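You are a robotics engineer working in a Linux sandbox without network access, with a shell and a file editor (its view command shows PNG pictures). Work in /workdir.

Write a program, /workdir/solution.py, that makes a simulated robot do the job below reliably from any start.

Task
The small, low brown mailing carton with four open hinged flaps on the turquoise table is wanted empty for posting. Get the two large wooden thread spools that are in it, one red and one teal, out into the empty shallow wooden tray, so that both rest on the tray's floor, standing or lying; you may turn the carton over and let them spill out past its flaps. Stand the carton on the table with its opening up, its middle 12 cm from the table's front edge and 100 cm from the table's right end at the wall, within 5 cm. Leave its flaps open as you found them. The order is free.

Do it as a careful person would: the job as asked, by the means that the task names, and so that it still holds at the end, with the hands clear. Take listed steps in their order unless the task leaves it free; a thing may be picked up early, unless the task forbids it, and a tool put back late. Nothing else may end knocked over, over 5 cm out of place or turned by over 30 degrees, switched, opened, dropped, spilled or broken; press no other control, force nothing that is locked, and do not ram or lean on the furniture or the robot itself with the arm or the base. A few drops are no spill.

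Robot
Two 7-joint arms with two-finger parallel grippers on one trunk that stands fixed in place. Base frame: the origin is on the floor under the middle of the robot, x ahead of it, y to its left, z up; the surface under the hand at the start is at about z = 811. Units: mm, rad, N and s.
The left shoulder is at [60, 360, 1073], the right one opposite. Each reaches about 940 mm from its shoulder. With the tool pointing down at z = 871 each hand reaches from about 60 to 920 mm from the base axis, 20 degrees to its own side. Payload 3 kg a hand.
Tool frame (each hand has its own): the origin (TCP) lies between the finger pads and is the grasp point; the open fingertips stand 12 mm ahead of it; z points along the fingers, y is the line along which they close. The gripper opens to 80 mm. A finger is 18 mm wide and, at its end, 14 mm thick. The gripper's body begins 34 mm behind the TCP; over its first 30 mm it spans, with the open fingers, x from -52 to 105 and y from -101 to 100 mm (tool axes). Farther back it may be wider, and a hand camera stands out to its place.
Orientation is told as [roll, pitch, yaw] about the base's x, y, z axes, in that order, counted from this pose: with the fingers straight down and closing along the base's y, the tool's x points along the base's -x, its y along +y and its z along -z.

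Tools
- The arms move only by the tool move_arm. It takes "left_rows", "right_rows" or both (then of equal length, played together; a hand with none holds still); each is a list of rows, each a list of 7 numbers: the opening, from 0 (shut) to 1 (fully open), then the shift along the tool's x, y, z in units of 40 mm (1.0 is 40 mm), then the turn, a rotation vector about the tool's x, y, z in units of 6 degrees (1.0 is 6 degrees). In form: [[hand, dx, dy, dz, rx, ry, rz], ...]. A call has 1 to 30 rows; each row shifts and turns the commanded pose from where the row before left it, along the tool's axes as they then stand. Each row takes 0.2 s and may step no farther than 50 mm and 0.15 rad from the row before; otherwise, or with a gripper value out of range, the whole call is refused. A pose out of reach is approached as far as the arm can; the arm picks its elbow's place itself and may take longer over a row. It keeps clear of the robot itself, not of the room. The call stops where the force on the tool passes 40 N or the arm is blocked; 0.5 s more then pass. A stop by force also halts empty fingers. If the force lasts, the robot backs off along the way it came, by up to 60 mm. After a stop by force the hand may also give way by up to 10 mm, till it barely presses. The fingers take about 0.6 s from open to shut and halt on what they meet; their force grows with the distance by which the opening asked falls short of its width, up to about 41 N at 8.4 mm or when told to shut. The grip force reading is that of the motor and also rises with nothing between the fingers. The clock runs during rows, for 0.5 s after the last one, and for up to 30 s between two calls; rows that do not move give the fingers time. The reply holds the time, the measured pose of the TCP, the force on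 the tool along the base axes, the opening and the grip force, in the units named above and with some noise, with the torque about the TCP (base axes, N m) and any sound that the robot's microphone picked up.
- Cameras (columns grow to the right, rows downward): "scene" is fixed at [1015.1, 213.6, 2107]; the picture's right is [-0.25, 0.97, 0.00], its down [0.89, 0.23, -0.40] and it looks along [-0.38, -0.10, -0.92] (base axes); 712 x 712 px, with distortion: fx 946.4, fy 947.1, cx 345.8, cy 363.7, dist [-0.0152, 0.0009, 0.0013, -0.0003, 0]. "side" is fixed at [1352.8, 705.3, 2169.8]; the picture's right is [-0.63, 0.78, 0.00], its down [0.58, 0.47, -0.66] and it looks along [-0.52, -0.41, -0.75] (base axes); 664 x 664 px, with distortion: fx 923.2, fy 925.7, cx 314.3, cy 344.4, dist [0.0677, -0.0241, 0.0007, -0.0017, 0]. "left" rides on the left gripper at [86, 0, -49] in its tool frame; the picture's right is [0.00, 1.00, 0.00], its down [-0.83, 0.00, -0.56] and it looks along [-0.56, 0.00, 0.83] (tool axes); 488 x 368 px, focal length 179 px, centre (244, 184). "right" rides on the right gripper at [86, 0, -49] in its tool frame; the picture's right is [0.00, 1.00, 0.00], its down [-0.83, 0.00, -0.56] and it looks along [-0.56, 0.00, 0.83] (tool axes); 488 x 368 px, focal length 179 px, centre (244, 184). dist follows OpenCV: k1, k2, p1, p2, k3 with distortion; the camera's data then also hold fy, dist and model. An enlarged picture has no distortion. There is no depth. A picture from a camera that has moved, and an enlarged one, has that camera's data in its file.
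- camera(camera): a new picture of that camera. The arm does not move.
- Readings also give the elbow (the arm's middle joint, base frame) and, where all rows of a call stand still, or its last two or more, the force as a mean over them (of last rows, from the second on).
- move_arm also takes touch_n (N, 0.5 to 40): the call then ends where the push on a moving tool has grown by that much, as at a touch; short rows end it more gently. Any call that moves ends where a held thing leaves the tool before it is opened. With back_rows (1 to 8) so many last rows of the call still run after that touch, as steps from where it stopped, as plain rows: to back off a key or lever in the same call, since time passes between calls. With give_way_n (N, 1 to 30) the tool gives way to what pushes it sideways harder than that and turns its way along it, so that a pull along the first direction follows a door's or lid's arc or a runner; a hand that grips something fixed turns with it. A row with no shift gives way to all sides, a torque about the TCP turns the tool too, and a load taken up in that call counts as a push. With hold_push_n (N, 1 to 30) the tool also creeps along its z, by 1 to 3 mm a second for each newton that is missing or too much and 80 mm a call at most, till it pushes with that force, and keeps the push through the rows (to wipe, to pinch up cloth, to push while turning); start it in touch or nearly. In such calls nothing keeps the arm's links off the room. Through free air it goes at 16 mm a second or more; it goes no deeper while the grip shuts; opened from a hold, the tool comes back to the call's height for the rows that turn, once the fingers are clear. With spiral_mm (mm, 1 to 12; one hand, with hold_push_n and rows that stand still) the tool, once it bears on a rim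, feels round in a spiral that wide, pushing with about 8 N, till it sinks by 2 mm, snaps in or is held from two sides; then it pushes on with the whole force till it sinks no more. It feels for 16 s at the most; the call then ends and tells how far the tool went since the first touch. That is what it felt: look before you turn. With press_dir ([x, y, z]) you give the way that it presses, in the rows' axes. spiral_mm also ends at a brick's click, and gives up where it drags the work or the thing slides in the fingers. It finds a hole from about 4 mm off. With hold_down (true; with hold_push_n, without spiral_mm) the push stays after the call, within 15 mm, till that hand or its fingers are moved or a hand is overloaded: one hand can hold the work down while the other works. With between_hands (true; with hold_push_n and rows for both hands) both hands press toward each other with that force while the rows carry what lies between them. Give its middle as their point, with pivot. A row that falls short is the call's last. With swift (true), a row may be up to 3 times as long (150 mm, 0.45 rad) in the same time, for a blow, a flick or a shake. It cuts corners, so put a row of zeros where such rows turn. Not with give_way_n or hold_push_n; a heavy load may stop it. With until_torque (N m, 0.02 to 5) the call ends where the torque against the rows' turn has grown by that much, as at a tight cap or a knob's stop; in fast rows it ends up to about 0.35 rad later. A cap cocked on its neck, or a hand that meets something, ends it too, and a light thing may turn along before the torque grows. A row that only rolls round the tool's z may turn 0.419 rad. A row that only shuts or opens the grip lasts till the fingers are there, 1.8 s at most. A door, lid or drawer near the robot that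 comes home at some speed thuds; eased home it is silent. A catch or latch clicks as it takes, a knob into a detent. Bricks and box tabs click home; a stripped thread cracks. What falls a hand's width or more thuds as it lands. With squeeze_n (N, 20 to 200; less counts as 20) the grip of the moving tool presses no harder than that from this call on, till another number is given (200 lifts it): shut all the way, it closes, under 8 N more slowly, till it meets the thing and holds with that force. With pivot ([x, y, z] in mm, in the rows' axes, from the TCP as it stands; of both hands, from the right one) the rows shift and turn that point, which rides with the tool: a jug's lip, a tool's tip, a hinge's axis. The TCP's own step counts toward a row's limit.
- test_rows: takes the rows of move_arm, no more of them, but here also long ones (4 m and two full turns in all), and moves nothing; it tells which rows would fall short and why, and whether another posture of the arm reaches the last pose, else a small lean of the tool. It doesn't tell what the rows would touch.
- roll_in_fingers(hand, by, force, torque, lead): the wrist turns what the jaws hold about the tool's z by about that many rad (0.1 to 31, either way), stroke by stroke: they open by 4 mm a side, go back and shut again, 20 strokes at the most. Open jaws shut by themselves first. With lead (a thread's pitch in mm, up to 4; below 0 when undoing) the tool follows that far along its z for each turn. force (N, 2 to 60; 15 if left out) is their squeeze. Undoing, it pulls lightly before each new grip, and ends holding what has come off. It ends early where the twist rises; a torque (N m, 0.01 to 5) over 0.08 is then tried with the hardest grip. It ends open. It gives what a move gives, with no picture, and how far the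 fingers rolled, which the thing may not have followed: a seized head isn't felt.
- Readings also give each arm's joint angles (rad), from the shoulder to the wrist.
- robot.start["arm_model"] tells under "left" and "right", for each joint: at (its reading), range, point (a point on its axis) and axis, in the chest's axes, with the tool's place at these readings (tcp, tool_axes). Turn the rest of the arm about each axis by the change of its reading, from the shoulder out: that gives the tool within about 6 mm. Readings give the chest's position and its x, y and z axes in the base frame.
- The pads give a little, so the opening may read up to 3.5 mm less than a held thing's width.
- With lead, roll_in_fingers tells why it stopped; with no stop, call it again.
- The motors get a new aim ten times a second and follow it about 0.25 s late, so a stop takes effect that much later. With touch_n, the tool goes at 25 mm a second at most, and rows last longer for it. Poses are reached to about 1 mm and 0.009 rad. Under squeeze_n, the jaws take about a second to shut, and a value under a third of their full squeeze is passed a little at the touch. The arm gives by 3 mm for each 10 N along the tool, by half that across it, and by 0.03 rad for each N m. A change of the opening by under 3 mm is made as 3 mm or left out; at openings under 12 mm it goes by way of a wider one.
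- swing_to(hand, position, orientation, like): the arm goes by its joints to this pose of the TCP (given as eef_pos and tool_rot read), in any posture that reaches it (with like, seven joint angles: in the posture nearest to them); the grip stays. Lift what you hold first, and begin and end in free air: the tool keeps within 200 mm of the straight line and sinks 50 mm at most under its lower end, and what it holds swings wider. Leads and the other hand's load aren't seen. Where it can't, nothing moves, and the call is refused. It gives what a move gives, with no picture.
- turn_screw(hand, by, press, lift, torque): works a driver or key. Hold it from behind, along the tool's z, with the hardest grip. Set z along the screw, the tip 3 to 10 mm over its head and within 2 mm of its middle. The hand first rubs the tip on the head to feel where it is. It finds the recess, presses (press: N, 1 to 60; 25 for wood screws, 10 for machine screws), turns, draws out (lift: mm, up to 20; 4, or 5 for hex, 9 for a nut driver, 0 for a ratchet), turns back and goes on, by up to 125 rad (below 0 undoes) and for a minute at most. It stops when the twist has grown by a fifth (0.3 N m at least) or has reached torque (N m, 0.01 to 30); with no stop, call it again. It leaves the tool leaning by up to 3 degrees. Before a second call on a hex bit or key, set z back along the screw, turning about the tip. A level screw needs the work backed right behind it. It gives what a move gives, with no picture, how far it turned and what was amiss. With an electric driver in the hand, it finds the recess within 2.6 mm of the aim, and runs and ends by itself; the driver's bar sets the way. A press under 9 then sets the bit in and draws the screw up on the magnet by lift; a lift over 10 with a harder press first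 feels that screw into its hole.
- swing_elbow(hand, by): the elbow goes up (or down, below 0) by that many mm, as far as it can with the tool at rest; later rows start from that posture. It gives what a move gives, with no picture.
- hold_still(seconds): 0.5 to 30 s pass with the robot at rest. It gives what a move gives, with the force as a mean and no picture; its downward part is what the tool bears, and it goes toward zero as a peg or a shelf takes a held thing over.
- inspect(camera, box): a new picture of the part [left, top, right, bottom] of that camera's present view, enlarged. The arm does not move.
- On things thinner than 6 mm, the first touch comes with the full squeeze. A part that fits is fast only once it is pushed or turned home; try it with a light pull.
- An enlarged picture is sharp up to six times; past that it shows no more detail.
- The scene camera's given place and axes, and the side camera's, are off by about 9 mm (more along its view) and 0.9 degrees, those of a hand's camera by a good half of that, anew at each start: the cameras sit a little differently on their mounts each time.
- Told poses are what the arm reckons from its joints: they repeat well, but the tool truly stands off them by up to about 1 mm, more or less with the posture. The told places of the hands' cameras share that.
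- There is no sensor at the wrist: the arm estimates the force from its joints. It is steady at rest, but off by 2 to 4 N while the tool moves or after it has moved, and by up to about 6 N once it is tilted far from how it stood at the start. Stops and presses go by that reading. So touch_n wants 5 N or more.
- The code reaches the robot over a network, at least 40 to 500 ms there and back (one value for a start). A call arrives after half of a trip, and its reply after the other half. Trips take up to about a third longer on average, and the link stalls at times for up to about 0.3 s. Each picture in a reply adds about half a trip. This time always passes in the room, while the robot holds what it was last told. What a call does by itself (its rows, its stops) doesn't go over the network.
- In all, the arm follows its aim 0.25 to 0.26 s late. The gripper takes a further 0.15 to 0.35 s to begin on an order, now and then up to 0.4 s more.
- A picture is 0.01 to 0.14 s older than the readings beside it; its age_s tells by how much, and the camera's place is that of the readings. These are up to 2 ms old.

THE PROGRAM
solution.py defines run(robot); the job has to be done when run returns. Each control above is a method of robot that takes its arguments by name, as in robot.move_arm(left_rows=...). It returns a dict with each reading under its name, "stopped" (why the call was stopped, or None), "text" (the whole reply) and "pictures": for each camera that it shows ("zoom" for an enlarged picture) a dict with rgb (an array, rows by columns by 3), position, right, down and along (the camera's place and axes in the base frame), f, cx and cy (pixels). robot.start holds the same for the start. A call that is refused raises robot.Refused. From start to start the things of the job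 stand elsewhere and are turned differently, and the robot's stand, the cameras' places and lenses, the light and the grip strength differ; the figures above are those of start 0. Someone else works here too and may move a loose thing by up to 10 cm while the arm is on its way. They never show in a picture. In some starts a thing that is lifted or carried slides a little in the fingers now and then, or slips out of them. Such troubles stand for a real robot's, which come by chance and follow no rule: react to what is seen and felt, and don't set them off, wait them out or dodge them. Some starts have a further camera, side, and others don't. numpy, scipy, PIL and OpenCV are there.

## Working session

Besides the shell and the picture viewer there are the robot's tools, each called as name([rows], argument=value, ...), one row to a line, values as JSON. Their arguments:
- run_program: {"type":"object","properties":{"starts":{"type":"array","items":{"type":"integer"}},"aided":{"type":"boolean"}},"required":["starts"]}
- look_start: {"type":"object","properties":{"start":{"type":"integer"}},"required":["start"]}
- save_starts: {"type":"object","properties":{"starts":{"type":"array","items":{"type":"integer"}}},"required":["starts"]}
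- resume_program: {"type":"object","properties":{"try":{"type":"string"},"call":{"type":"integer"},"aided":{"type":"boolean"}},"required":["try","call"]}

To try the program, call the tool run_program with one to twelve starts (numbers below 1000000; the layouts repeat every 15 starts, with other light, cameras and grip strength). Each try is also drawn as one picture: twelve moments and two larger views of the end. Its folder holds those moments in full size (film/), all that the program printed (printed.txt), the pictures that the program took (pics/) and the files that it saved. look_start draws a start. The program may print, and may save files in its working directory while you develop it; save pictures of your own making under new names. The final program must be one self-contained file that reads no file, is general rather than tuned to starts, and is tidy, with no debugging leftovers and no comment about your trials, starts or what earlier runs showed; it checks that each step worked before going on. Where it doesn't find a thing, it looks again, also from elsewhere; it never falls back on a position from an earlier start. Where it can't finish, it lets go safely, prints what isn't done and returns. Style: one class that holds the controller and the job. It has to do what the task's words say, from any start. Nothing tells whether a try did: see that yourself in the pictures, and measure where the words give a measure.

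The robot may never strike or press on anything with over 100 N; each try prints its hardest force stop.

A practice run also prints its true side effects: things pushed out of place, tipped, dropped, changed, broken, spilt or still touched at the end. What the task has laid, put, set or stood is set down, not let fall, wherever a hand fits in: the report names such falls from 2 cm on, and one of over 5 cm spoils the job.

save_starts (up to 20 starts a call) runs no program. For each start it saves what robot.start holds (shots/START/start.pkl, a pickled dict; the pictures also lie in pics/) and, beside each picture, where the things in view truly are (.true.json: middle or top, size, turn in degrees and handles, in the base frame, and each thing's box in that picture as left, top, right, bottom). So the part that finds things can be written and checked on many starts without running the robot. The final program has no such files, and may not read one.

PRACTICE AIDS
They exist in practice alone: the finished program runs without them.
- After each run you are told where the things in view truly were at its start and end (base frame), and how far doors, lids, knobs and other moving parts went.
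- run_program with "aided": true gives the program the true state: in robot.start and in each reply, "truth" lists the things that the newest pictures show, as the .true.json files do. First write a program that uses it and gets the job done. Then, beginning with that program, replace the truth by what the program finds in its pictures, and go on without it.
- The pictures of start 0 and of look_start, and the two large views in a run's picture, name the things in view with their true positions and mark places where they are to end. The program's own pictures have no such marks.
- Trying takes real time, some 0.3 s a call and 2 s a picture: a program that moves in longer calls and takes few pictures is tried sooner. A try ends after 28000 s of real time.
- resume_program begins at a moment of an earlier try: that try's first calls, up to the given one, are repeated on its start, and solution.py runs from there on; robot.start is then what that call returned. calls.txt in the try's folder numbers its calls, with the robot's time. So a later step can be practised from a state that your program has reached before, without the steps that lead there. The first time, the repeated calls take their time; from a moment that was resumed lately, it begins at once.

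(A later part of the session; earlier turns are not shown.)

```bash
cd /workdir; ls src dev; wc -l src/*.py; cat dev/mk.sh
```

```text
dev:
c4.txt
c5.txt
cR.txt
cS.txt
core.py
cov.py
cov0.txt
cov1.txt
cov2.py
cov3.py
cov4.py
cover.py
e1.py
e2.py
e3.py
e4.py
e5.py
ev.py
events.py
fl.pkl
geo.py
lib.py
lib2.py
mk.sh
rep.py
see.py
sheet.py
t1.py
t10.py
t11.py
t12.py
t2.py
t3.py
t5.py
t6.py
t7.py
t8.py
t9.py

src:
a_geo.py
b_plan.py
c_see.py
c_spool.py
d_job.py
e_run.py
x_aided.py
x_log.py
x_t1.py
x_t2.py
x_t3.py
x_t4.py
x_t5.py
x_t6.py
x_t7.py
  194 src/a_geo.py
  277 src/b_plan.py
  188 src/c_see.py
  151 src/c_spool.py
  423 src/d_job.py
    2 src/e_run.py
   95 src/x_aided.py
   82 src/x_log.py
    6 src/x_t1.py
   39 src/x_t2.py
   51 src/x_t3.py
   32 src/x_t4.py
   12 src/x_t5.py
   27 src/x_t6.py
   24 src/x_t7.py
 1603 total
#!/bin/sh
cd /workdir/src
python3 - "$@" <<'P'
import sys
parts=['a_geo','b_plan','c_see','c_spool','d_job']+(sys.argv[1:] or ['e_run'])
open('/workdir/solution.py','w').write('\n\n\n'.join(open(p+'.py').read().strip('\n') for p in parts)+'\n')
P
python3 -m py_compile /workdir/solution.py
```

```bash
cd /workdir; cat src/a_geo.py src/b_plan.py
```

```text
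"""Empty the mailing carton's two spools into the tray and stand the carton at its place.

The right arm does the work, guided by its hand camera. Lengths are in mm. Angles are in
degrees, poses on the table are [x, y, heading], and a solid is (centre, axes, half sizes).
"""
from itertools import product
from types import SimpleNamespace

import cv2
import numpy as np
from scipy import ndimage
from scipy.spatial.transform import Rotation

UP = np.array([0.0, 0.0, 1.0])
TABLE_Z, TABLE_BAND = 811.0, 10.0
FROM_EDGE, FROM_END = 120.0, 1000.0     # where the carton's middle is wanted
BARE_DEPTH = 268.0                      # the strip of table in front of the sewing things
CLUTTER_HEIGHT, WALL_ROOM = 300.0, 170.0
CLEAR_Z = TABLE_Z + 198.0               # safely above the flaps

SPOOL_RADIUS, SPOOL_HALF = 19.0, 28.0
CARTON_HALF, CARTON_HEIGHT, CARD = (85.0, 120.0), 96.0, 4.0     # its x points at the low flap
HINGE_HEIGHT, FLAP_LENGTH = (98.0, 93.0), 83.0
USUAL_FLAPS, WIDEST_FLAP = (165.0, 110.0, 110.0, 110.0), 170.0
TRAY_HALF, TRAY_HEIGHT, TRAY_WALL, TRAY_FLOOR = (110.0, 140.0), 50.0, 7.0, 5.0


def unit(v):
    return v / np.maximum(np.linalg.norm(v, axis=-1, keepdims=True), 1e-9)


def dot(a, b):
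    return (a * b).sum(-1)


def wrap(angle, low=-180.0):
    return (angle - low) % 360.0 + low


def heading(angle):
    a = np.radians(angle)
    return np.stack([np.cos(a), np.sin(a), 0.0 * a], -1)


def spin(angle):
    """Rotation about the vertical."""
    x = heading(angle)
    return np.stack([x, np.cross(UP, x), np.broadcast_to(UP, x.shape)], -1)


def tool_axes(yaw, side_lean=0.0, pitch=0.0):
    """Fingers down, turned by yaw and then leant about the tool's x and y."""
    lean = np.stack(np.broadcast_arrays(side_lean, pitch), -1)
    return spin(yaw) @ np.diag([-1.0, 1, -1]) @ Rotation.from_euler('XY', lean, degrees=True).as_matrix()


def tool_angles(axes):
    """The inverse of tool_axes."""
    return Rotation.from_matrix(np.diag([-1.0, 1, -1]) @ axes).as_euler('ZXY', degrees=True) * [-1, 1, 1]


def foot(pose):
    return np.array([pose[0], pose[1], TABLE_Z])


def in_frame(pose, point):
    return (point - foot(pose)) @ spin(pose[2])


def open_box(pose, half, height, wall, floor):
    """A floor and four walls."""
    solids = [(foot(pose) + UP * floor / 2, spin(pose[2]), np.array([half[0] - wall, half[1] - wall, floor / 2]))]
    for k in range(4):
        axes = spin(pose[2] + 90 * k)
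        solids.append((foot(pose) + axes @ [half[k % 2] - wall / 2, 0, height / 2], axes,
                       np.array([wall / 2, half[1 - k % 2], height / 2])))
    return solids


def table_solids(table):
    """The table's pose is that of its front right corner. A wooden band runs round its inlay."""
    half = np.array([350.0, 1200.0, 15.0])
    centre = foot(table) + spin(table[2]) @ (half * [1, 1, -1])
    return [(centre, spin(table[2]), half - [inset, inset, 0]) for inset in (0.0, TABLE_BAND)]


def clutter_solid(table):
    """The sewing things behind the bare strip of the table."""
    half = np.array([300.0, 1500.0, CLUTTER_HEIGHT])
    return foot(table) + spin(table[2]) @ [BARE_DEPTH + half[0], 1000, 0], spin(table[2]), half


def wall_solid(table):
    """The wall at the table's right end, with the things that stand along it."""
    return foot(table) + spin(table[2]) @ [0, WALL_ROOM - 300, 0], spin(table[2]), np.array([900.0, 300.0, 900.0])


def tray_solids(tray):
    return open_box(tray, TRAY_HALF, TRAY_HEIGHT, TRAY_WALL, TRAY_FLOOR)


def flap_solid(carton, k):
    """The axes run from the hinge to the tip, along the hinge, and through the card."""
    out, along, _ = spin(carton[2] + 90 * k).T
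    angle = np.radians(carton[3 + k])
    rise = UP * np.sin(angle) - out * np.cos(angle)
    hinge = foot(carton) + out * CARTON_HALF[k % 2] + UP * HINGE_HEIGHT[k % 2]
    return (hinge + rise * FLAP_LENGTH / 2, np.column_stack([rise, along, np.cross(rise, along)]),
            np.array([FLAP_LENGTH / 2, CARTON_HALF[1 - k % 2] - 2, CARD / 2]))


def carton_solids(carton):
    """carton is its pose followed by the four flaps' angles."""
    return open_box(carton, CARTON_HALF, CARTON_HEIGHT, CARD, CARD) + [flap_solid(carton, k) for k in range(4)]


def funnel_solids(carton):
    """The carton for a hand that enters it: walls and flaps are filled out from behind."""
    floor, *plates = carton_solids(carton)
    behind = [[25.0, 0, 0]] * 4 + [[0, 0, -25.0]] * 4
    return [floor] + [(centre + axes @ b, axes, half + np.abs(b)) for (centre, axes, half), b in zip(plates, behind)]


def solid_distance(points, solids):
    flat = np.ascontiguousarray(points.reshape(-1, 3).T, np.float32)
    nearest = np.full(flat.shape[1], 1e9, np.float32)
    for centre, axes, half in solids:
        over = np.abs(np.float32(axes.T) @ flat - np.float32(centre @ axes)[:, None]) - np.float32(half)[:, None]
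        depth = np.minimum(over.max(0), 0)
        np.maximum(over, 0, out=over)
        np.minimum(nearest, np.sqrt((over * over).sum(0)) + depth, out=nearest)
    return nearest.reshape(points.shape[:-1])


def spool_distance(points, spool):
    offset = points - spool.centre
    along = offset @ spool.axis
    side = np.sqrt(np.maximum(np.einsum('...i,...i', offset, offset) - along ** 2, 0)) - SPOOL_RADIUS
    end = np.abs(along) - SPOOL_HALF
    return np.hypot(np.maximum(side, 0), np.maximum(end, 0)) + np.minimum(np.maximum(side, end), 0)


def edge_points(solids, step):
    """Points along the longer edges of each solid, and the edges' directions."""
    points, directions = [], []
    for centre, axes, half in solids:
        for k in range(3):
            count = int(2 * half[k] / step)
            line = np.outer((np.arange(count) + 0.5) * 2 / max(count, 1) - 1, half[k] * axes[:, k])
            corners = np.array([(-1, -1), (-1, 1), (1, -1), (1, 1)]) @ (half * axes).T[[k - 1, k - 2]]
            points.append((centre + corners[:, None] + line).reshape(-1, 3))
            directions.append(np.tile(axes[:, k], (4 * count, 1)))
    return np.vstack(points), np.vstack(directions)


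def loft(sections, step):
    """Points on the edges of a stack of polygons."""
    rings = np.array(sections, float)
    starts = np.vstack([*rings, *rings[:-1]])
    ends = np.vstack([*np.roll(rings, 1, 1), *rings[1:]])
    points = [np.linspace(a, b, int(np.linalg.norm(b - a) / step) + 2) for a, b in zip(starts, ends)]
    return np.unique(np.round(np.vstack(points), 1), axis=0)


def hand_outline():
    """Points on the shut hand (tool axes), and which way each goes as it opens."""
    def block(x0, x1, y0, y1, z):
        return [(x0, y0, z), (x1, y0, z), (x1, y1, z), (x0, y1, z)]

    def lozenge(middle, end, y, z):
        side = [(end, -y, z), (middle, -30, z), (middle, 30, z), (end, y, z)]
        return side + [(-a, -b, c) for a, b, c in side]

    finger = loft([block(-9, 9, 0, 14, 12), block(-9, 9, 0, 15, -6), block(-10.5, 10.5, 5, 26, -27)], 8)
    body = np.vstack([
        loft([lozenge(17, 17, 92, -34), lozenge(20, 19, 101, -44)], 9),
        loft([lozenge(20, 19, 101, -52), lozenge(26, 20, 101, -75), lozenge(32, 20, 101, -100)], 12),
        loft([lozenge(44, 22, 95, -110), lozenge(44, 22, 95, -135)], 18),
        loft([block(-52, -20, -17, 17, -44), block(-52, -20, -17, 17, -82)], 10),
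        loft([[(98, y, -45), (112, y, -65), (92, y, -79), (77, y, -58)] for y in (-13, 13)], 8),
        np.linspace((85, 0, -63), (30, 0, -87), 8),
        loft([46 * heading(np.arange(0, 360, 30)) + z * UP for z in (-107, -230)], 20)])
    sides = np.repeat([1, -1, 0], [len(finger), len(finger), len(body)])
    return np.vstack([finger, finger * [1, -1, 1], body]), sides


HAND_POINTS, HAND_SIDES = hand_outline()


def hand_solids(position, axes, opening):
    """The parts of the hand that stand in its camera's view."""
    parts = [((0, side * (opening / 2 + 8), 2), (11, 10, 12)) for side in (-1, 1)]
    parts += [((0, side * (opening / 2 + 16), -22), (13, 14, 14)) for side in (-1, 1)] + [((0, 0, -50), (22, 103, 18))]
    return [(position + axes @ centre, axes, np.array(half, float)) for centre, half in parts]
SHOULDER = np.array([60.0, -360.0, 1073.0])
UPPER_ARM, FOREARM = 326.6, 392.8       # between the joints' axes
UPPER_SKEW, FOREARM_SKEW = 14.6, 12.1   # of those lines against the links' own axes
WRIST_BACK, WRIST_OFFSET = 207.0, 88.0
WRIST_REACH = (330.0, 708.0)
WRIST_RANGE = ([-110.0, 22.0, -195.0], [110.0, 150.0, 105.0])
ARM_RADII = np.array([62.0, 62.0, 62.0, 45.0])
TIP = 12.0                              # the fingertips, ahead of the TCP
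FLAP_OPENING = 44.0
LEAST_DEPTH = 55.0                      # the carton's middle stays this far inside the table's edge
HOVER = 9.0                             # a raking fingertip begins to feel this far above the spool


def signed_angle(a, b, axis):
    return np.degrees(np.arctan2(dot(np.cross(a, b), axis), dot(a, b)))


def corner(a, b, opposite):
    """A triangle's angle between its sides a and b."""
    return np.degrees(np.arccos(np.clip((a * a + b * b - opposite * opposite) / (2 * a * b), -1, 1)))


def arm_posture(position, axes):
    """The arm at each tool pose, with its elbow on top and so away from the door at its side.

    Gives its joint angles, the centres of balls that enclose the wrist and the forearm's end,
    how far it would have to stretch, and how far it is past any of its limits.
    """
    ahead = axes[..., 2]
    flange, forearm = position - WRIST_BACK * ahead, position - SHOULDER
    for _ in range(6):
        left = unit(np.cross(forearm, ahead))
        wrist = flange + WRIST_OFFSET * np.cross(left, ahead)
        x, y, z = np.moveaxis(wrist - SHOULDER, -1, 0)
        reach, bearing, fall = np.hypot(np.hypot(x, y), z), np.degrees(np.arctan2(y, x)), np.degrees(np.arctan2(np.hypot(x, y), z))
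        forearm_fall = fall + corner(FOREARM, reach, UPPER_ARM) + FOREARM_SKEW
        forearm = heading(bearing) * heading(forearm_fall)[..., 1:2] + UP * heading(forearm_fall)[..., :1]
    upper_fall = fall - corner(UPPER_ARM, reach, FOREARM) - UPPER_SKEW
    joints = np.stack([bearing, upper_fall, 0 * reach, forearm_fall - upper_fall,
                       signed_angle(heading(bearing + 90), left, forearm), signed_angle(forearm, ahead, left),
                       wrap(signed_angle(wrist - flange, axes[..., 0], ahead), -225.0)], -1)
    stretch = reach - np.clip(reach, *WRIST_REACH)
    return SimpleNamespace(
        joints=joints, stretch=stretch, strain=np.abs(stretch) + np.abs(joints[..., 4:] - np.clip(joints[..., 4:], *WRIST_RANGE)).sum(-1),
        balls=np.stack([wrist - 10 * left, wrist + 28 * left, wrist + 65 * left, wrist + 80 * left - 90 * forearm], -2))


def strain(axes, *positions):
    return sum(arm_posture(position, axes).strain for position in positions)


def within_reach(position, axes, most_lean=0):
    """The pose, leant outward and then drawn in as far as the arm's length demands."""
    outward, lean = unit((position - SHOULDER) * [1, 1, 0]), 0
    while arm_posture(position, axes).stretch > 0:
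        if lean < most_lean:
            axes, lean = Rotation.from_rotvec(2 * np.cross(outward, UP), degrees=True).as_matrix() @ axes, lean + 2
        else:
            position = position - 4 * outward
    return position, axes


def distance(points, solids, spools):
    return np.min([solid_distance(points, solids)] + [spool_distance(points, s) for s in spools], axis=0)


def hand_gaps(position, axes, opening, way, solids, spools, passes=1):
    """Distances from things of n hands with their wrists, as they stand and as they travel along their ways."""
    points = position[:, None] + HAND_POINTS @ axes.transpose(0, 2, 1)
    points += (HAND_SIDES * opening[:, None] / 2)[..., None] * axes[:, None, :, 1]
    points = np.concatenate([points, arm_posture(position, axes).balls], 1).astype(np.float32)
    radius = np.r_[np.zeros(len(HAND_POINTS)), ARM_RADII]
    share = np.arange(points.shape[1]) * 0.618 % 1
    shares = [0 * share] + [((share + k) / passes) ** 2 for k in range(passes)]
    return np.hstack([distance(points + np.float32(s[:, None] * way[:, None]), solids, spools) - radius for s in shares])


def optimise(build, room, ranges, enough, rng):
    """Search for a plan by damped least squares from many random beginnings.

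    build(parameters) gives n plans, each with flaws (to be kept small) and a fault (to be
    nil); room(plans, passes) gives their gaps, which are to be at least enough.
    Returns the faultless plans, best first, each with its least gap.
    """
    low, high = np.array(ranges, float).T

    def plans_at(phases):
        return build(low + (high - low) * (1 + np.sin(phases)) / 2)

    def residuals(phases):
        flat, parts = phases.reshape(-1, len(low)), []
        for i in range(0, len(flat), 50):
            plans = plans_at(flat[i:i + 50])
            parts.append(np.column_stack([np.maximum(enough - room(plans, 1), 0) ** 2 / 4, plans.flaws, 20 * plans.fault]))
        return np.vstack(parts).reshape(*phases.shape[:-1], -1)

    crowd = np.arcsin(rng.uniform(-0.98, 0.98, (12000, len(low))))
    crowd = crowd[np.argsort(plans_at(crowd).fault, kind='stable')[:1000]]
    errors, identity = residuals(crowd), np.eye(len(low))
    for generation in range(18):
        keep = np.argsort(dot(errors, errors))[:max(int(60 * 0.8 ** generation), 6)]
        crowd, errors = crowd[keep], errors[keep]
        slopes = (residuals(crowd[:, None] + 0.004 * identity) - errors[:, None]) / 0.004
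        normal, push = slopes @ slopes.transpose(0, 2, 1), slopes @ errors[..., None]
        scale = dot(errors, errors)[:, None, None] * identity + 1e-6 * identity
        steps = np.stack([-gain * np.linalg.solve(normal + damping * scale, push)[..., 0]
                          for gain, damping in ((1.7, 0.5), (1.5, 3), (1.3, 20), (1, 200))], 1)
        trials = np.concatenate([crowd[:, None], crowd[:, None] + steps], 1)
        results = np.concatenate([errors[:, None], residuals(trials[:, 1:])], 1)
        best = np.arange(len(crowd)), dot(results, results).argmin(1)
        crowd, errors = trials[best], results[best]
    plans = plans_at(crowd)
    plans.gap, plans.cost = room(plans, 12).min(1), dot(errors, errors)
    plans.cost += np.maximum(enough - plans.gap, 0) ** 4 / 8
    return [SimpleNamespace(**{name: value[i] for name, value in vars(plans).items()})
            for i in np.argsort(plans.cost) if plans.fault[i] < 1]


def way_out(axes, share, rise):
    """Away from the work: straight up (share 0), back along the fingers (1), or in between."""
    way = UP * (1 - share[:, None]) - axes[..., 2] * share[:, None]
    return way * rise / way[:, 2:]


def overhead(position, axes, height):
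    """The position, raised till the open hand is above that height."""
    lowest = position[2] + ((HAND_POINTS + np.outer(HAND_SIDES, [0, 40, 0])) @ axes[2]).min()
    return position + max(height - lowest, 0) * UP


def half_height(spool):
    return SPOOL_HALF * abs(spool.axis[2]) + SPOOL_RADIUS * np.hypot(*spool.axis[:2])


def plan_grasp(spool, others, solids, rng):
    """Pinch a spool across its side or, where it lies, by its two ends."""
    upward = unit(UP - spool.axis * spool.axis[2])

    def build(p):
        yaw, side_lean, pitch, slide, pad, offset, opening, share = p.T
        axes = tool_axes(yaw, side_lean, pitch)
        closing, ahead = axes[..., 1], axes[..., 2]
        skew = np.degrees(np.arcsin(np.minimum(np.abs(closing @ spool.axis), 1)))
        by_ends = skew > 50
        skew = np.where(by_ends, 90 - skew, skew)
        slope = np.tan(np.radians(skew))
        play = np.maximum(np.where(by_ends, 11 - SPOOL_HALF * slope, SPOOL_HALF - 3 - SPOOL_RADIUS * slope), 0)
        line = spool.centre + (slide * play)[:, None] * np.where(by_ends[:, None], upward, spool.axis)
        position = line + offset[:, None] * closing - pad[:, None] * ahead
        way = way_out(axes, share, CLEAR_Z - spool.centre[2] + half_height(spool))
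        off_middle = np.linalg.norm(np.cross(spool.centre - position, closing), axis=1)
        return SimpleNamespace(
            position=position, axes=axes, opening=opening, way=way,
            flaws=np.column_stack([off_middle / 10, (pad + 3) / 5, skew / 10, offset / 8, side_lean / 25, pitch / 20,
                                   (opening - 80) / 30]),
            fault=np.maximum(skew - np.where(by_ends, 18, 33), 0) + strain(axes, position, position + way))

    def room(plans, passes):
        across = np.outer(plans.opening, np.linspace(-0.5, 0.5, 16))[..., None] * plans.axes[:, None, :, 1]
        between_tips = (plans.position + TIP * plans.axes[..., 2])[:, None] + across
        return np.hstack([hand_gaps(plans.position, plans.axes, plans.opening, plans.way, solids, [spool, *others], passes),
                          distance(between_tips, solids, others)])

    ranges = [(-90, 250), (-40, 40), (-35, 45), (-1, 1), (-6, 6), (-16, 16), (50, 80), (0, 1)]
    return optimise(build, room, ranges, 8.0, rng)


def plan_rake(spool, shift, others, solids, rng):
    """Set one fingertip on a spool's highest part, so as to draw it part of the way through shift.

    A lying spool slides along its axis but rolls across it, out from under the finger, and any
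    other tips: so the stroke is limited.
    """
    ahead, upright, level = unit(shift), spool.axis[2], np.hypot(*spool.axis[:2])
    top = (spool.centre + SPOOL_HALF * np.tanh(5 * upright) * spool.axis
           + SPOOL_RADIUS * np.tanh(5 * level) * unit(UP - upright * spool.axis))
    if abs(upright) > 0.15:
        along, across, stroke = ahead, np.cross(UP, ahead), 50 * ahead
        spans = [(-15, 10), (-10, 10)] if level < 0.15 else [(-3, 4), (-3, 3)]
    else:
        along, across = (v * (1 if v @ ahead > 0 else -1) for v in (spool.axis, unit(np.cross(UP, spool.axis))))
        spans = [(-18, 22), (-8, 6)]
        stroke = (shift @ along * along + 2 * shift @ across * across) * [1, 1, 0]
        stroke *= min(1, 40 / max(stroke @ across, 1), 70 / np.linalg.norm(stroke))

    def build(p):
        yaw, side_lean, pitch, finger, lengthwise, crosswise, length, opening, share = p.T
        axes = tool_axes(yaw, side_lean, pitch)
        edge = np.sign(finger) * (opening / 2 + 7) - 7 * np.tanh(axes[:, 2, 1] * 12)
        tip = np.column_stack([-9 * np.tanh(axes[:, 2, 0] * 12), edge, np.full(len(p), TIP)])
        position = top + np.outer(lengthwise, along) + np.outer(crosswise, across) - np.einsum('nij,nj->ni', axes, tip)
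        position += HOVER * UP
        way = way_out(axes, share, CLEAR_Z - top[2] + 2 * half_height(spool))
        return SimpleNamespace(
            position=position, axes=axes, opening=opening, way=way, stroke=np.outer(length, stroke),
            flaws=np.column_stack([side_lean / 30, pitch / 12, (lengthwise + 8) / 8, (crosswise + 3) / 4, 6 * (1 - length)]),
            fault=strain(axes, position, position + way, position + np.outer(length, stroke)))

    def room(plans, passes):
        hand = plans.axes, plans.opening
        return np.hstack([hand_gaps(plans.position, *hand, plans.way, solids, [spool, *others], passes),
                          hand_gaps(plans.position - HOVER * UP, *hand, plans.stroke, solids, others, passes)])

    return optimise(build, room, [(-90, 250), (-50, 50), (-35, 45), (-1, 1), *spans, (0.4, 1), (0, 80), (0, 1)], 6.0, rng)


def plan_setting(spool, grasp, tray, others, solids, rng):
    """Where and how to set a grasped spool down. The hand leans as it did, as far as there is room."""
    held_centre, held_axis = (spool.centre - grasp.position) @ grasp.axes, spool.axis @ grasp.axes
    held_centre[1] = 0
    angles = tool_angles(grasp.axes)

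    def build(p):
        x, y, yaw, side_change, pitch_change = p.T
        axes = tool_axes(yaw, angles[1] + side_change, angles[2] + pitch_change)
        upright = np.minimum(np.abs(axes[:, 2] @ held_axis), 1)
        height = SPOOL_HALF * upright + SPOOL_RADIUS * np.sqrt(1 - upright ** 2)
        centre = foot(tray) + np.column_stack([x, y, TRAY_FLOOR + height]) @ spin(tray[2]).T
        position = centre - axes @ held_centre
        way = way_out(axes, np.ones(len(p)), CLEAR_Z - TABLE_Z)
        tilt = np.degrees(np.minimum(np.arcsin(upright), np.arccos(upright)))
        near = [np.maximum(85 - np.linalg.norm(centre - s.centre, axis=1), 0) / 4 for s in others]
        return SimpleNamespace(
            position=position, axes=axes, opening=np.full(len(p), 80.0), way=way, centre=centre,
            flaws=np.column_stack([x / 40, y / 60, wrap(yaw - angles[0]) / 60, side_change / 12, pitch_change / 12, tilt / 5, *near]),
            fault=strain(axes, position, position + way))

    def room(plans, passes):
        column = plans.centre[:, None] + np.linspace(0, 1, 12)[:, None] * plans.way[:, None]
        return np.hstack([hand_gaps(plans.position, plans.axes, plans.opening, plans.way, solids, others, max(passes, 3)),
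                          hand_gaps(plans.position, plans.axes, plans.opening, 0 * plans.way, tray_solids(tray)[:1], [], 0) + 8,
                          distance(column, solids, others) - SPOOL_HALF])

    x, y = np.array(TRAY_HALF) - TRAY_WALL - 45
    return optimise(build, room, [(-x, x), (-y, y), (-90, 250), (-25, 25), (-25, 25)], 14.0, rng)


def plan_slide(carton, goal, table, solids, spools):
    """The carton's states on its way over the table to the goal, with a detour where it needs room."""
    goal = np.array([*goal[:2], carton[2] + wrap(goal[2] - carton[2]), *carton[3:]])
    outline = in_frame(carton, edge_points(carton_solids(carton), 12)[0])
    options = []
    for offset in [(x, y, 0) for x in range(0, -61, -15) for y in (0, 25, 50, 90)]:
        detour = np.r_[spin(table[2]) @ offset, np.zeros(4)]
        corners = [carton, carton + detour, goal + detour, goal]
        legs = [np.linspace(a, b, int(np.ceil(np.linalg.norm((b - a)[:3] * [1, 1, 3]) / 14)) + 1)[1:]
                for a, b in zip(corners, corners[1:])]
        path = np.vstack([carton, *legs])
        gaps = np.array([distance(foot(p) + outline @ spin(p[2]).T, solids, spools).min() for p in path])
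        depths = np.array([in_frame(table, foot(p))[0] for p in path])
        needed = np.minimum(np.clip(gaps[-1] - 1, 3, 8), gaps[0] - 1 + 4 * np.arange(len(path)))
        if (gaps >= needed).all() and depths.min() >= min(LEAST_DEPTH, depths[0]):
            options.append(path)
    return min(options, key=len, default=None)


def plan_flap_holds(path, flaps, skews, solids, spools):
    """Ways of taking a flap between the fingers and going with it through the carton's states, best first."""
    plans = []
    for k in flaps:
        centres, frames, _ = map(np.array, zip(*[flap_solid(carton, k) for carton in path]))
        for flip, shift, skew, pitch in product((-1, 1), (-55, 0, 55), skews, (-45, -25, 0, 25, 45)):
            lean = Rotation.from_euler('XY', [skew, pitch], degrees=True).as_matrix()
            axes = frames @ np.array([[0, 0, -1], [flip, 0, 0], [0, -flip, 0]]) @ lean
            positions = centres + frames @ [FLAP_LENGTH / 2 - 12, shift, 0]
            ways = 75 * frames[..., 0]
            tops = np.array([overhead(p, a, CLEAR_Z) for p, a in zip(positions + ways, axes)])
            if strain(axes, positions, tops).any():
                continue
            opening = np.full(len(path), FLAP_OPENING + 0.7 * abs(skew))
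            own = min(hand_gaps(positions[[i]], axes[[i]], opening[[i]], ways[[i]], carton_solids(path[i]), [], 4).min() for i in (0, -1))
            other = hand_gaps(positions[::2], axes[::2], opening[::2], ways[::2], solids, spools).min()
            plans.append(SimpleNamespace(
                position=positions[0], axes=axes[0], opening=opening[0], way=ways[0], gap=min(own, other + 6),
                path=path, poses=list(zip(positions, axes)), loose_opening=13 + 20 * np.tan(np.radians(abs(skew))),
                cost=abs(shift) / 55 + abs(pitch) / 25 + abs(skew) / 10 + max(20 - other, 0) / 8))
    return sorted(plans, key=lambda plan: plan.cost)
```

```bash
cd /workdir; cat src/c_see.py src/c_spool.py
```

```text
def blur(image, sigma):
    return cv2.GaussianBlur(image, (0, 0), sigma)


def make_view(shot, hand):
    """A picture with its camera, and its edges as vectors at twice the angle of their normals."""
    rgb = shot['rgb'].astype(np.float32)
    logs = np.log(blur(rgb, 0.5) + 12)
    squared = ((cv2.Sobel(logs, -1, 1, 0) + 1j * cv2.Sobel(logs, -1, 0, 1)) ** 2).sum(2) / 64
    squared /= blur(np.abs(squared), 2.5) + 0.0006
    return SimpleNamespace(
        rgb=rgb, edges=np.dstack([squared.real, squared.imag]), hand=hand,
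        told=(np.array(shot['position']), np.column_stack([shot['right'], shot['down'], shot['along']])),
        f=float(shot['f']), middle=np.float32([shot['cx'], shot['cy']]) - 0.5)


def mounted(view, mount):
    """The view as seen from where the camera truly sits: mount is its shift and turn."""
    position, axes = view.told
    turn = Rotation.from_rotvec(mount[3:], degrees=True).as_matrix()
    return SimpleNamespace(**{**vars(view), 'position': position + axes @ mount[:3], 'axes': axes @ turn})


def project(view, points):
    local = (points - view.position.astype(points.dtype)) @ view.axes.astype(points.dtype)
    return view.f * local[..., :2] / np.maximum(local[..., 2:], 1) + view.middle


def sample(image, pixels):
    """The picture's values at the pixels, and zero outside it."""
    flat = np.zeros((-(-pixels.size // 2048) * 1024, 2), np.float32)
    flat[:pixels.size // 2] = pixels.reshape(-1, 2)
    values = cv2.remap(image, flat.reshape(-1, 1024, 2), None, cv2.INTER_LINEAR)
    return values.reshape(len(flat), -1)[:pixels.size // 2].reshape(pixels.shape[:-1] + image.shape[2:])


def first_hit(origin, rays, solids, inset=0.0):
    """How many times its length each ray goes before it meets a solid."""
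    flat = np.ascontiguousarray(rays.reshape(-1, 3).T, np.float32)
    nearest = np.full(flat.shape[1], np.inf, np.float32)
    for centre, axes, half in solids:
        rate = 1 / (np.float32(axes.T) @ flat + np.float32(1e-9))
        middle, spread = np.float32((centre - origin) @ axes)[:, None] * rate, np.float32(half - inset)[:, None] * np.abs(rate)
        enter, leave = (middle - spread).max(0), (middle + spread).min(0)
        nearest = np.where((enter < leave) & (leave > 0), np.minimum(nearest, enter), nearest)
    return nearest.reshape(rays.shape[:-1])


def in_sight(view, points, solids):
    inside = (np.abs(project(view, points) - view.middle) < view.middle - 3).all(-1)
    return inside & (first_hit(view.position, points - view.position, [*solids, *view.hand], 0.6) > 1)


def edge_normals(view, points, directions):
    """Where points on edges fall in the picture, and the edges' normals there."""
    pixels = project(view, points)
    return pixels, unit(project(view, points + directions) - pixels)[..., ::-1] * np.float32([1, -1])


def edge_strength(edges, pixels, normals):
    value, x, y = sample(edges, pixels), normals[..., 0], normals[..., 1]
    return value[..., 0] * (x * x - y * y) + value[..., 1] * 2 * x * y


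def edge_support(views, solids, others, sigma=1.5):
    """How strongly the pictures show the solids' edges, on the mean over those in sight."""
    points, directions = edge_points(solids, 8)
    found = np.concatenate([
        edge_strength(blur(view.edges, sigma), *edge_normals(view, points, directions))[in_sight(view, points, [*solids, *others])]
        for view in views])
    return found.sum() / (len(found) + 20)


def match_outline(views, solids, places, headings, sigma=2.5):
    """For each place: the pose there at which the solids' outline matches the edges best, and how well."""
    points, directions = edge_points(solids, 18 * sigma)
    above = np.array([0, 0, TABLE_Z + 400])
    shown = first_hit(above, points - above, solids, 0.6) > 1
    totals, counts = np.zeros((2, len(headings), len(places)))
    for view in views:
        edges = blur(view.edges, sigma)
        for total, count, turn in zip(totals, counts, spin(headings)):
            moved = np.float32(points[shown] @ turn.T) + np.float32(places * [1, 1, 0])[:, None]
            strength = edge_strength(edges, *edge_normals(view, moved, np.float32(directions[shown] @ turn.T)))
            total += np.clip(strength, -0.1, 1 / sigma).sum(1)
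            count += (strength != 0).sum(1)
    scores = totals / (counts + 20)
    return np.column_stack([places[:, :2], headings[scores.argmax(0)]]), scores.max(0)


def match_nearby(views, pose, solids, step):
    """The best of the poses within 14 steps, for solids that are given at the origin."""
    steps = step * np.arange(-14, 15)
    poses, scores = match_outline(views, solids, grid(pose, steps, steps), pose[2] + steps[6:-6] / 2, max(step / 3.2, 0.8))
    return poses[scores.argmax()]


def find_tray_and_carton(views, table):
    places = grid(table, np.arange(50, 230, 10), np.arange(130, 1150, 10))
    trays, tray_scores = match_outline(views, tray_solids(np.zeros(3)), places, np.arange(-90.0, 90.0, 5.0))
    cartons, carton_scores = match_outline(views, carton_solids([0, 0, 0, *USUAL_FLAPS]), places, np.arange(0.0, 360.0, 5.0))
    apart = np.linalg.norm(places[:, None] - places, axis=-1) > min(TRAY_HALF) + min(CARTON_HALF)
    i, k = np.unravel_index(((tray_scores[:, None] + carton_scores) * apart).argmax(), apart.shape)
    return trays[i], np.array([*cartons[k], *USUAL_FLAPS])


def grid(pose, xs, ys):
    """Points on the table, laid out in the pose's frame."""
    return foot(pose) + np.stack(np.meshgrid(xs, ys, [0], indexing='ij'), -1).reshape(-1, 3) @ spin(pose[2]).T


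MOUNT, TABLE, TRAY, CARTON, CARTON_POSE = slice(0, 6), slice(6, 9), slice(9, 12), slice(12, 19), slice(12, 15)
MOUNT_ERROR = np.array([5, 5, 5, 0.5, 0.5, 0.5])


def scene_solids(scene):
    return table_solids(scene[TABLE]) + tray_solids(scene[TRAY]) + carton_solids(scene[CARTON])


def fit_scene(views, scene, free, widths):
    """Draw the modelled edges onto the pictures' edges, looking less and less far for them.

    scene holds the camera's mount and the table's, the tray's and the carton's states.
    """
    free = np.concatenate([np.arange(len(scene))[part] for part in free])
    nudges = 0.05 * np.eye(len(scene))[free]
    expected = np.r_[np.zeros(MOUNT.stop), scene[MOUNT.stop:]]
    stiffness = np.r_[30 / MOUNT_ERROR ** 2, np.zeros(9), np.full(4, 6.0)][free]
    for width in widths:
        solids = scene_solids(scene)
        points, directions = edge_points(solids, 12)
        nudged = [edge_points(scene_solids(scene + nudge), 12)[0] if nudge[6:].any() else points for nudge in nudges]
        normal, push = np.diag(stiffness + 0.05), stiffness * (expected - scene)[free]
        offsets = np.linspace(-2.5, 2.5, 31) * width
        for told in views:
            view = mounted(told, scene[MOUNT])
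            seen = in_sight(view, points, [*solids, clutter_solid(scene[TABLE])]) & (points[:, 2] > TABLE_Z - 1)
            pixels, normals = edge_normals(view, points[seen], directions[seen])
            across = pixels[:, None] + offsets[:, None] * normals[:, None]
            pull = np.maximum(edge_strength(view.edges, across, normals[:, None]), 0) ** 1.5 * np.exp(-(offsets / width) ** 2 / 2)
            total = pull.sum(1) + 1e-6
            trust = total * width / (total * width + 8)
            slopes = np.array([dot(project(mounted(told, (scene + nudge)[MOUNT]), moved[seen]) - pixels, normals)
                               for nudge, moved in zip(nudges, nudged)]) / 0.05
            normal += slopes * trust @ slopes.T
            push += slopes * trust @ (pull @ offsets / total)
        scene = scene + 1.3 * np.linalg.solve(normal, push) @ nudges / 0.05
    return scene


def flap_score(view, flap, others):
    """A flap shows edges round its free sides and none on its face."""
    centre, axes, half = flap
    points, directions = edge_points([flap], 10)
    seen = in_sight(view, points, [flap, *others]) & ((points - centre) @ axes[:, 0] > 5 - half[0])
    rim = (edge_strength(view.edges, *edge_normals(view, points, directions)) - 0.25) @ seen
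    face = centre + np.array(list(product(np.linspace(-0.8, 0.8, 12), np.linspace(-0.9, 0.9, 20), [0]))) * half @ axes.T
    marks = np.linalg.norm(sample(view.edges, project(view, face)), axis=1) @ in_sight(view, face, others)
    return rim - 0.7 * marks * abs(unit(view.position - centre) @ axes[:, 2])


def scan_flaps(views, scene, least_angle):
    """Try each flap at every angle. It keeps its present one unless another is clearly better."""
    carton = scene[CARTON].copy()
    views = [SimpleNamespace(**{**vars(view), 'edges': blur(view.edges, 2.0)}) for view in views]
    for k in range(4):
        others = [solid for i, solid in enumerate(carton_solids(carton)) if i != 5 + k] + tray_solids(scene[TRAY])
        angles = np.r_[carton[3 + k], np.arange(least_angle, 175.0, 3.0)]
        scores = [sum(flap_score(view, flap_solid(carton, k), others) for view in views) for carton[3 + k] in angles]
        scores[0] += 15
        carton[3 + k] = angles[np.argmax(scores)]
    return carton


def find_table(views):
    """The front right corner of the largest turquoise patch at the table's height."""
    xs, ys = np.arange(250.0, 1000.0, 4.0), np.arange(-1100.0, 500.0, 4.0)
    points = grid(np.zeros(3), xs, ys)
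    turquoise = np.zeros(len(points), bool)
    for view in views:
        red, green, blue = sample(view.rgb, project(view, points)).T
        turquoise |= (green > 1.2 * red + 5) & (np.abs(blue - green) < 0.2 * green) & in_sight(view, points, [])
    patches = ndimage.binary_opening(turquoise.reshape(len(xs), len(ys)), iterations=2)
    labels, count = ndimage.label(patches)
    if not count:
        return None
    rows, columns = np.nonzero(labels == 1 + np.bincount(labels[patches] - 1).argmax())
    return np.array([np.percentile(xs[rows], 0.5) - TABLE_BAND, np.percentile(ys[columns], 0.3) - TABLE_BAND, 0.0])
RED, TEAL, WOOD, DEPTH = range(4)
CLEAR_SHARPNESS = 0.8                   # of a spool's outline where its pose is right


def ramp(value, low, high):
    return np.clip((value - low) / (high - low), 0, 1)


def with_odds(told, scene):
    """Add to a view, for each pixel, what speaks for red thread, teal thread or a spool's wood
    in front of what the scene would show there, and how deep the scene lies."""
    view = mounted(told, scene[MOUNT])
    rows, columns = view.rgb.shape[:2]
    pixels = np.dstack(np.meshgrid(np.arange(columns), np.arange(rows)))
    rays = np.dstack([(pixels - view.middle) / view.f, np.ones((rows, columns))]) @ view.axes.T
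    depths = np.array([first_hit(view.position, rays, solids) for solids in (
        tray_solids(scene[TRAY]) + carton_solids(scene[CARTON]), table_solids(scene[TABLE])[1:],
        [clutter_solid(scene[TABLE]), *view.hand])])
    depth = np.minimum(depths.min(0), 2000)
    tan, table = (ndimage.binary_erosion(depths[k] == depth, iterations=3) for k in range(2))
    logs = np.log(blur(view.rgb, 0.7) + 6)
    warmth = logs[..., :2] - logs[..., 1:]
    if tan.sum() > 2000:
        warmth += np.float32([0.26, 0.34]) - np.median(warmth[tan], axis=0)
    red_green, green_blue = warmth[..., 0], warmth[..., 1]
    red = ramp(red_green - green_blue, 0.15, 0.45) * ramp(red_green, 0.2, 0.4)
    teal = ramp(red_green, 0.05, -0.15) * ramp(logs[..., 0] - np.log(blur(view.rgb[..., 0], 10) + 6), 0.35, 0.15)
    wood = ramp(red_green + green_blue, 0.2, 0.35) * (1 - red)
    view.odds = np.float32(np.dstack([red * (0.3 + (tan | table)) - 0.3, teal * (0.3 + tan) - 0.3,
                                      wood * table - np.maximum(red, teal) / 2, depth]))
    return view


def spool_model():
    """The half of a spool that faces a camera lying toward +y and +z.

    Patches have a place, a normal as long as their area, and whether they are thread. Edges
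    have a place, a direction as long as they are, and whether they lie behind the near end.
    """
    def ring(angles, radius, z):
        return radius * heading(angles) + z * UP

    half, full = np.arange(15.0, 180.0, 25.0), np.arange(0.0, 360.0, 20.0)
    patches = [(ring(half, 17.8, z), 49 * heading(half), True) for z in np.linspace(-19, 19, 7)]
    patches += [(ring(half, 19, z), 50 * heading(half), False) for z in (-25, 25)]
    patches += [(ring(full[::step], radius, 28), 47 * UP, False) for step, radius in ((1, 15), (3, 8))]
    edges = [(ring(full, 19, 28), 6.6 * heading(full + 90), False)]
    edges += [(ring(half, radius, z), 8 * heading(half + 90), True) for z, radius in ((-28, 19), (-22, 18), (22, 19))]
    edges += [(ring(np.array([0.0, 180.0]), 17.8, z), 7 * UP, True) for z in np.linspace(-21, 21, 7)]
    return [[np.float32(np.concatenate([np.broadcast_to(part[k], part[0].shape) for part in parts])) for k in range(3)]
            for parts in (patches, edges)]


SPOOL_PATCHES, SPOOL_EDGES = spool_model()


def spool_evidence(views, centres, axes, colour, sigma):
    """For each pose of a spool: what speaks for it by colour (in cm2), by edges (in cm),
    and how much edge would be in sight."""
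    evidence = np.zeros((3, len(centres)))
    for view in views:
        toward = view.position - centres
        end = axes * np.where(dot(axes, toward) < 0, -1, 1)[:, None]
        side = np.cross(toward, end)
        frames = np.float32(np.stack([unit(side), np.cross(end, unit(side)), end], 1))
        sight = np.einsum('nij,nj->ni', frames, unit(toward))

        def seen(local):
            points = np.float32(centres)[:, None] + local @ frames
            odds = sample(view.odds, project(view, points))
            return points, odds, odds[..., DEPTH] > (points - np.float32(view.position)) @ np.float32(view.axes[:, 2]) - 8

        places, normals, thread = SPOOL_PATCHES
        _, odds, shown = seen(places)
        evidence[0] += (np.where(thread[:, 0], odds[..., colour], odds[..., WOOD]) * np.maximum(sight @ normals.T, 0) * shown).sum(1) / 100
        places, directions, behind = SPOOL_EDGES
        points, _, shown = seen(places)
        lengths = np.sqrt(np.maximum(dot(directions, directions) - (sight @ directions.T) ** 2, 0)) * shown / 10
        lengths *= 1 - behind[:, 0] * ramp(np.linalg.norm(side, axis=1), 60, SPOOL_RADIUS)[:, None]
        strength = edge_strength(blur(view.edges, sigma), *edge_normals(view, points, unit(directions) @ frames))
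        evidence[1] += (np.minimum(strength, 1.5) * lengths).sum(1)
        evidence[2] += lengths.sum(1)
    return evidence


def refine_spool(views, spool, resting, rng):
    """Improve a spool's pose by trying ever nearer ones. A resting one keeps its height and tilt."""
    spread = np.repeat([4.0, 0.15] if resting else [7.0, 0.3], 3)
    if resting:
        spread *= [1, 1, 0, *([spool.axis[2] == 0] * 2), 0]
    pose = np.r_[spool.centre, spool.axis]
    for shrink in 0.75 ** np.arange(9):
        poses = pose + shrink * spread * rng.standard_normal((60 if resting else 150, 6))
        poses[:, 3:] = unit(poses[:, 3:])
        by_colour, by_edges, _ = spool_evidence(views, poses[:, :3], poses[:, 3:], spool.colour, 0.5 + 1.5 * shrink)
        pose = poses[np.argsort(-by_colour - by_edges)[:4]].mean(0)
    centre, axis = pose[:3], unit(pose[3:])
    by_colour, by_edges, outline = spool_evidence(views, centre[None], axis[None], spool.colour, 0.6)[:, 0]
    return SimpleNamespace(centre=centre, axis=axis, colour=spool.colour, score=by_colour + by_edges,
                           by_colour=by_colour, outline=outline, sharpness=by_edges / (outline + 3))


def resting_places(scene):
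    """Points on the floors of the carton and the tray, on the table round them, and on top of them."""
    places = grid(scene[TABLE], np.arange(-60.0, BARE_DEPTH - 10, 6), np.arange(150.0, 1250.0, 6))
    tray, carton = tray_solids(scene[TRAY]), carton_solids(scene[CARTON])
    above = foot(scene[CARTON]) + 20000 * UP
    layers = []
    for solids in ([table_solids(scene[TABLE])[0], tray[0], carton[0]], tray + carton):
        share = first_hit(above, places - above, solids)
        layers.append(above + (places - above)[share < 2] * share[share < 2, None])
    places = np.unique(np.round(np.vstack(layers)), axis=0)
    return places[solid_distance(places + SPOOL_RADIUS * UP, tray + carton) > 12]


def find_spool(views, places, colour, others, rng):
    """The likeliest pose of a spool, standing, lying or leaning, beside the others or on top of them."""
    places = places[distance(places + 25 * UP, [], others) > 10]
    hints = sum(sample(blur(np.maximum(view.odds, 0), 7), project(view, places + 30 * UP)) for view in views)
    likely = np.vstack([places[np.argsort(-hints[:, colour] - hints[:, WOOD] / 2)[:300]],
                        *(other.centre + half_height(other) * UP + 7 * heading(np.arange(0, 360, 60)) for other in others)])
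    turns = np.vstack([UP, heading(np.arange(0.0, 180.0, 15.0))])
    heights = np.where(turns[:, 2:] > 0, SPOOL_HALF, SPOOL_RADIUS)
    centres, axes = (likely[:, None] + heights * UP).reshape(-1, 3), np.tile(turns, (len(likely), 1))
    scores = spool_evidence(views, centres, axes, colour, 2.0)[:2].sum(0)
    resting = [refine_spool(views, SimpleNamespace(centre=centres[i], axis=axes[i], colour=colour), True, rng)
               for i in (np.where((axes[:, 2] > 0) == standing, scores, -np.inf).argmax() for standing in (True, False))]
    best = likeliest(resting)
    if best.sharpness < CLEAR_SHARPNESS:
        leaning = [refine_spool(views, refine_spool(views, spool, False, rng), False, rng) for spool in resting]
        best = likeliest([best] + [spool for spool in leaning if spool.score > 1.2 * best.score])
    return best


def likeliest(spools):
    return max(spools, key=lambda spool: spool.score)


def credible(spools):
    return [spool for spool in spools if spool.by_colour > 0.5 and spool.sharpness > 0.4]


def find_spools(views, scene, colours, rng):
    """The spools of these colours, as far as they are seen. A doubtful one is sought again beside the other."""
    places = resting_places(scene)
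    spools = sorted((find_spool(views, places, colour, [], rng) for colour in colours), key=lambda spool: spool.sharpness)
    for i, spool in enumerate(spools):
        others = credible(spools[:i] + spools[i + 1:])
        if others and (spool.sharpness < CLEAR_SHARPNESS or distance(spool.centre, [], others) < 10):
            spools[i] = find_spool(views, places, spool.colour, others, rng)
    return credible(spools)
```

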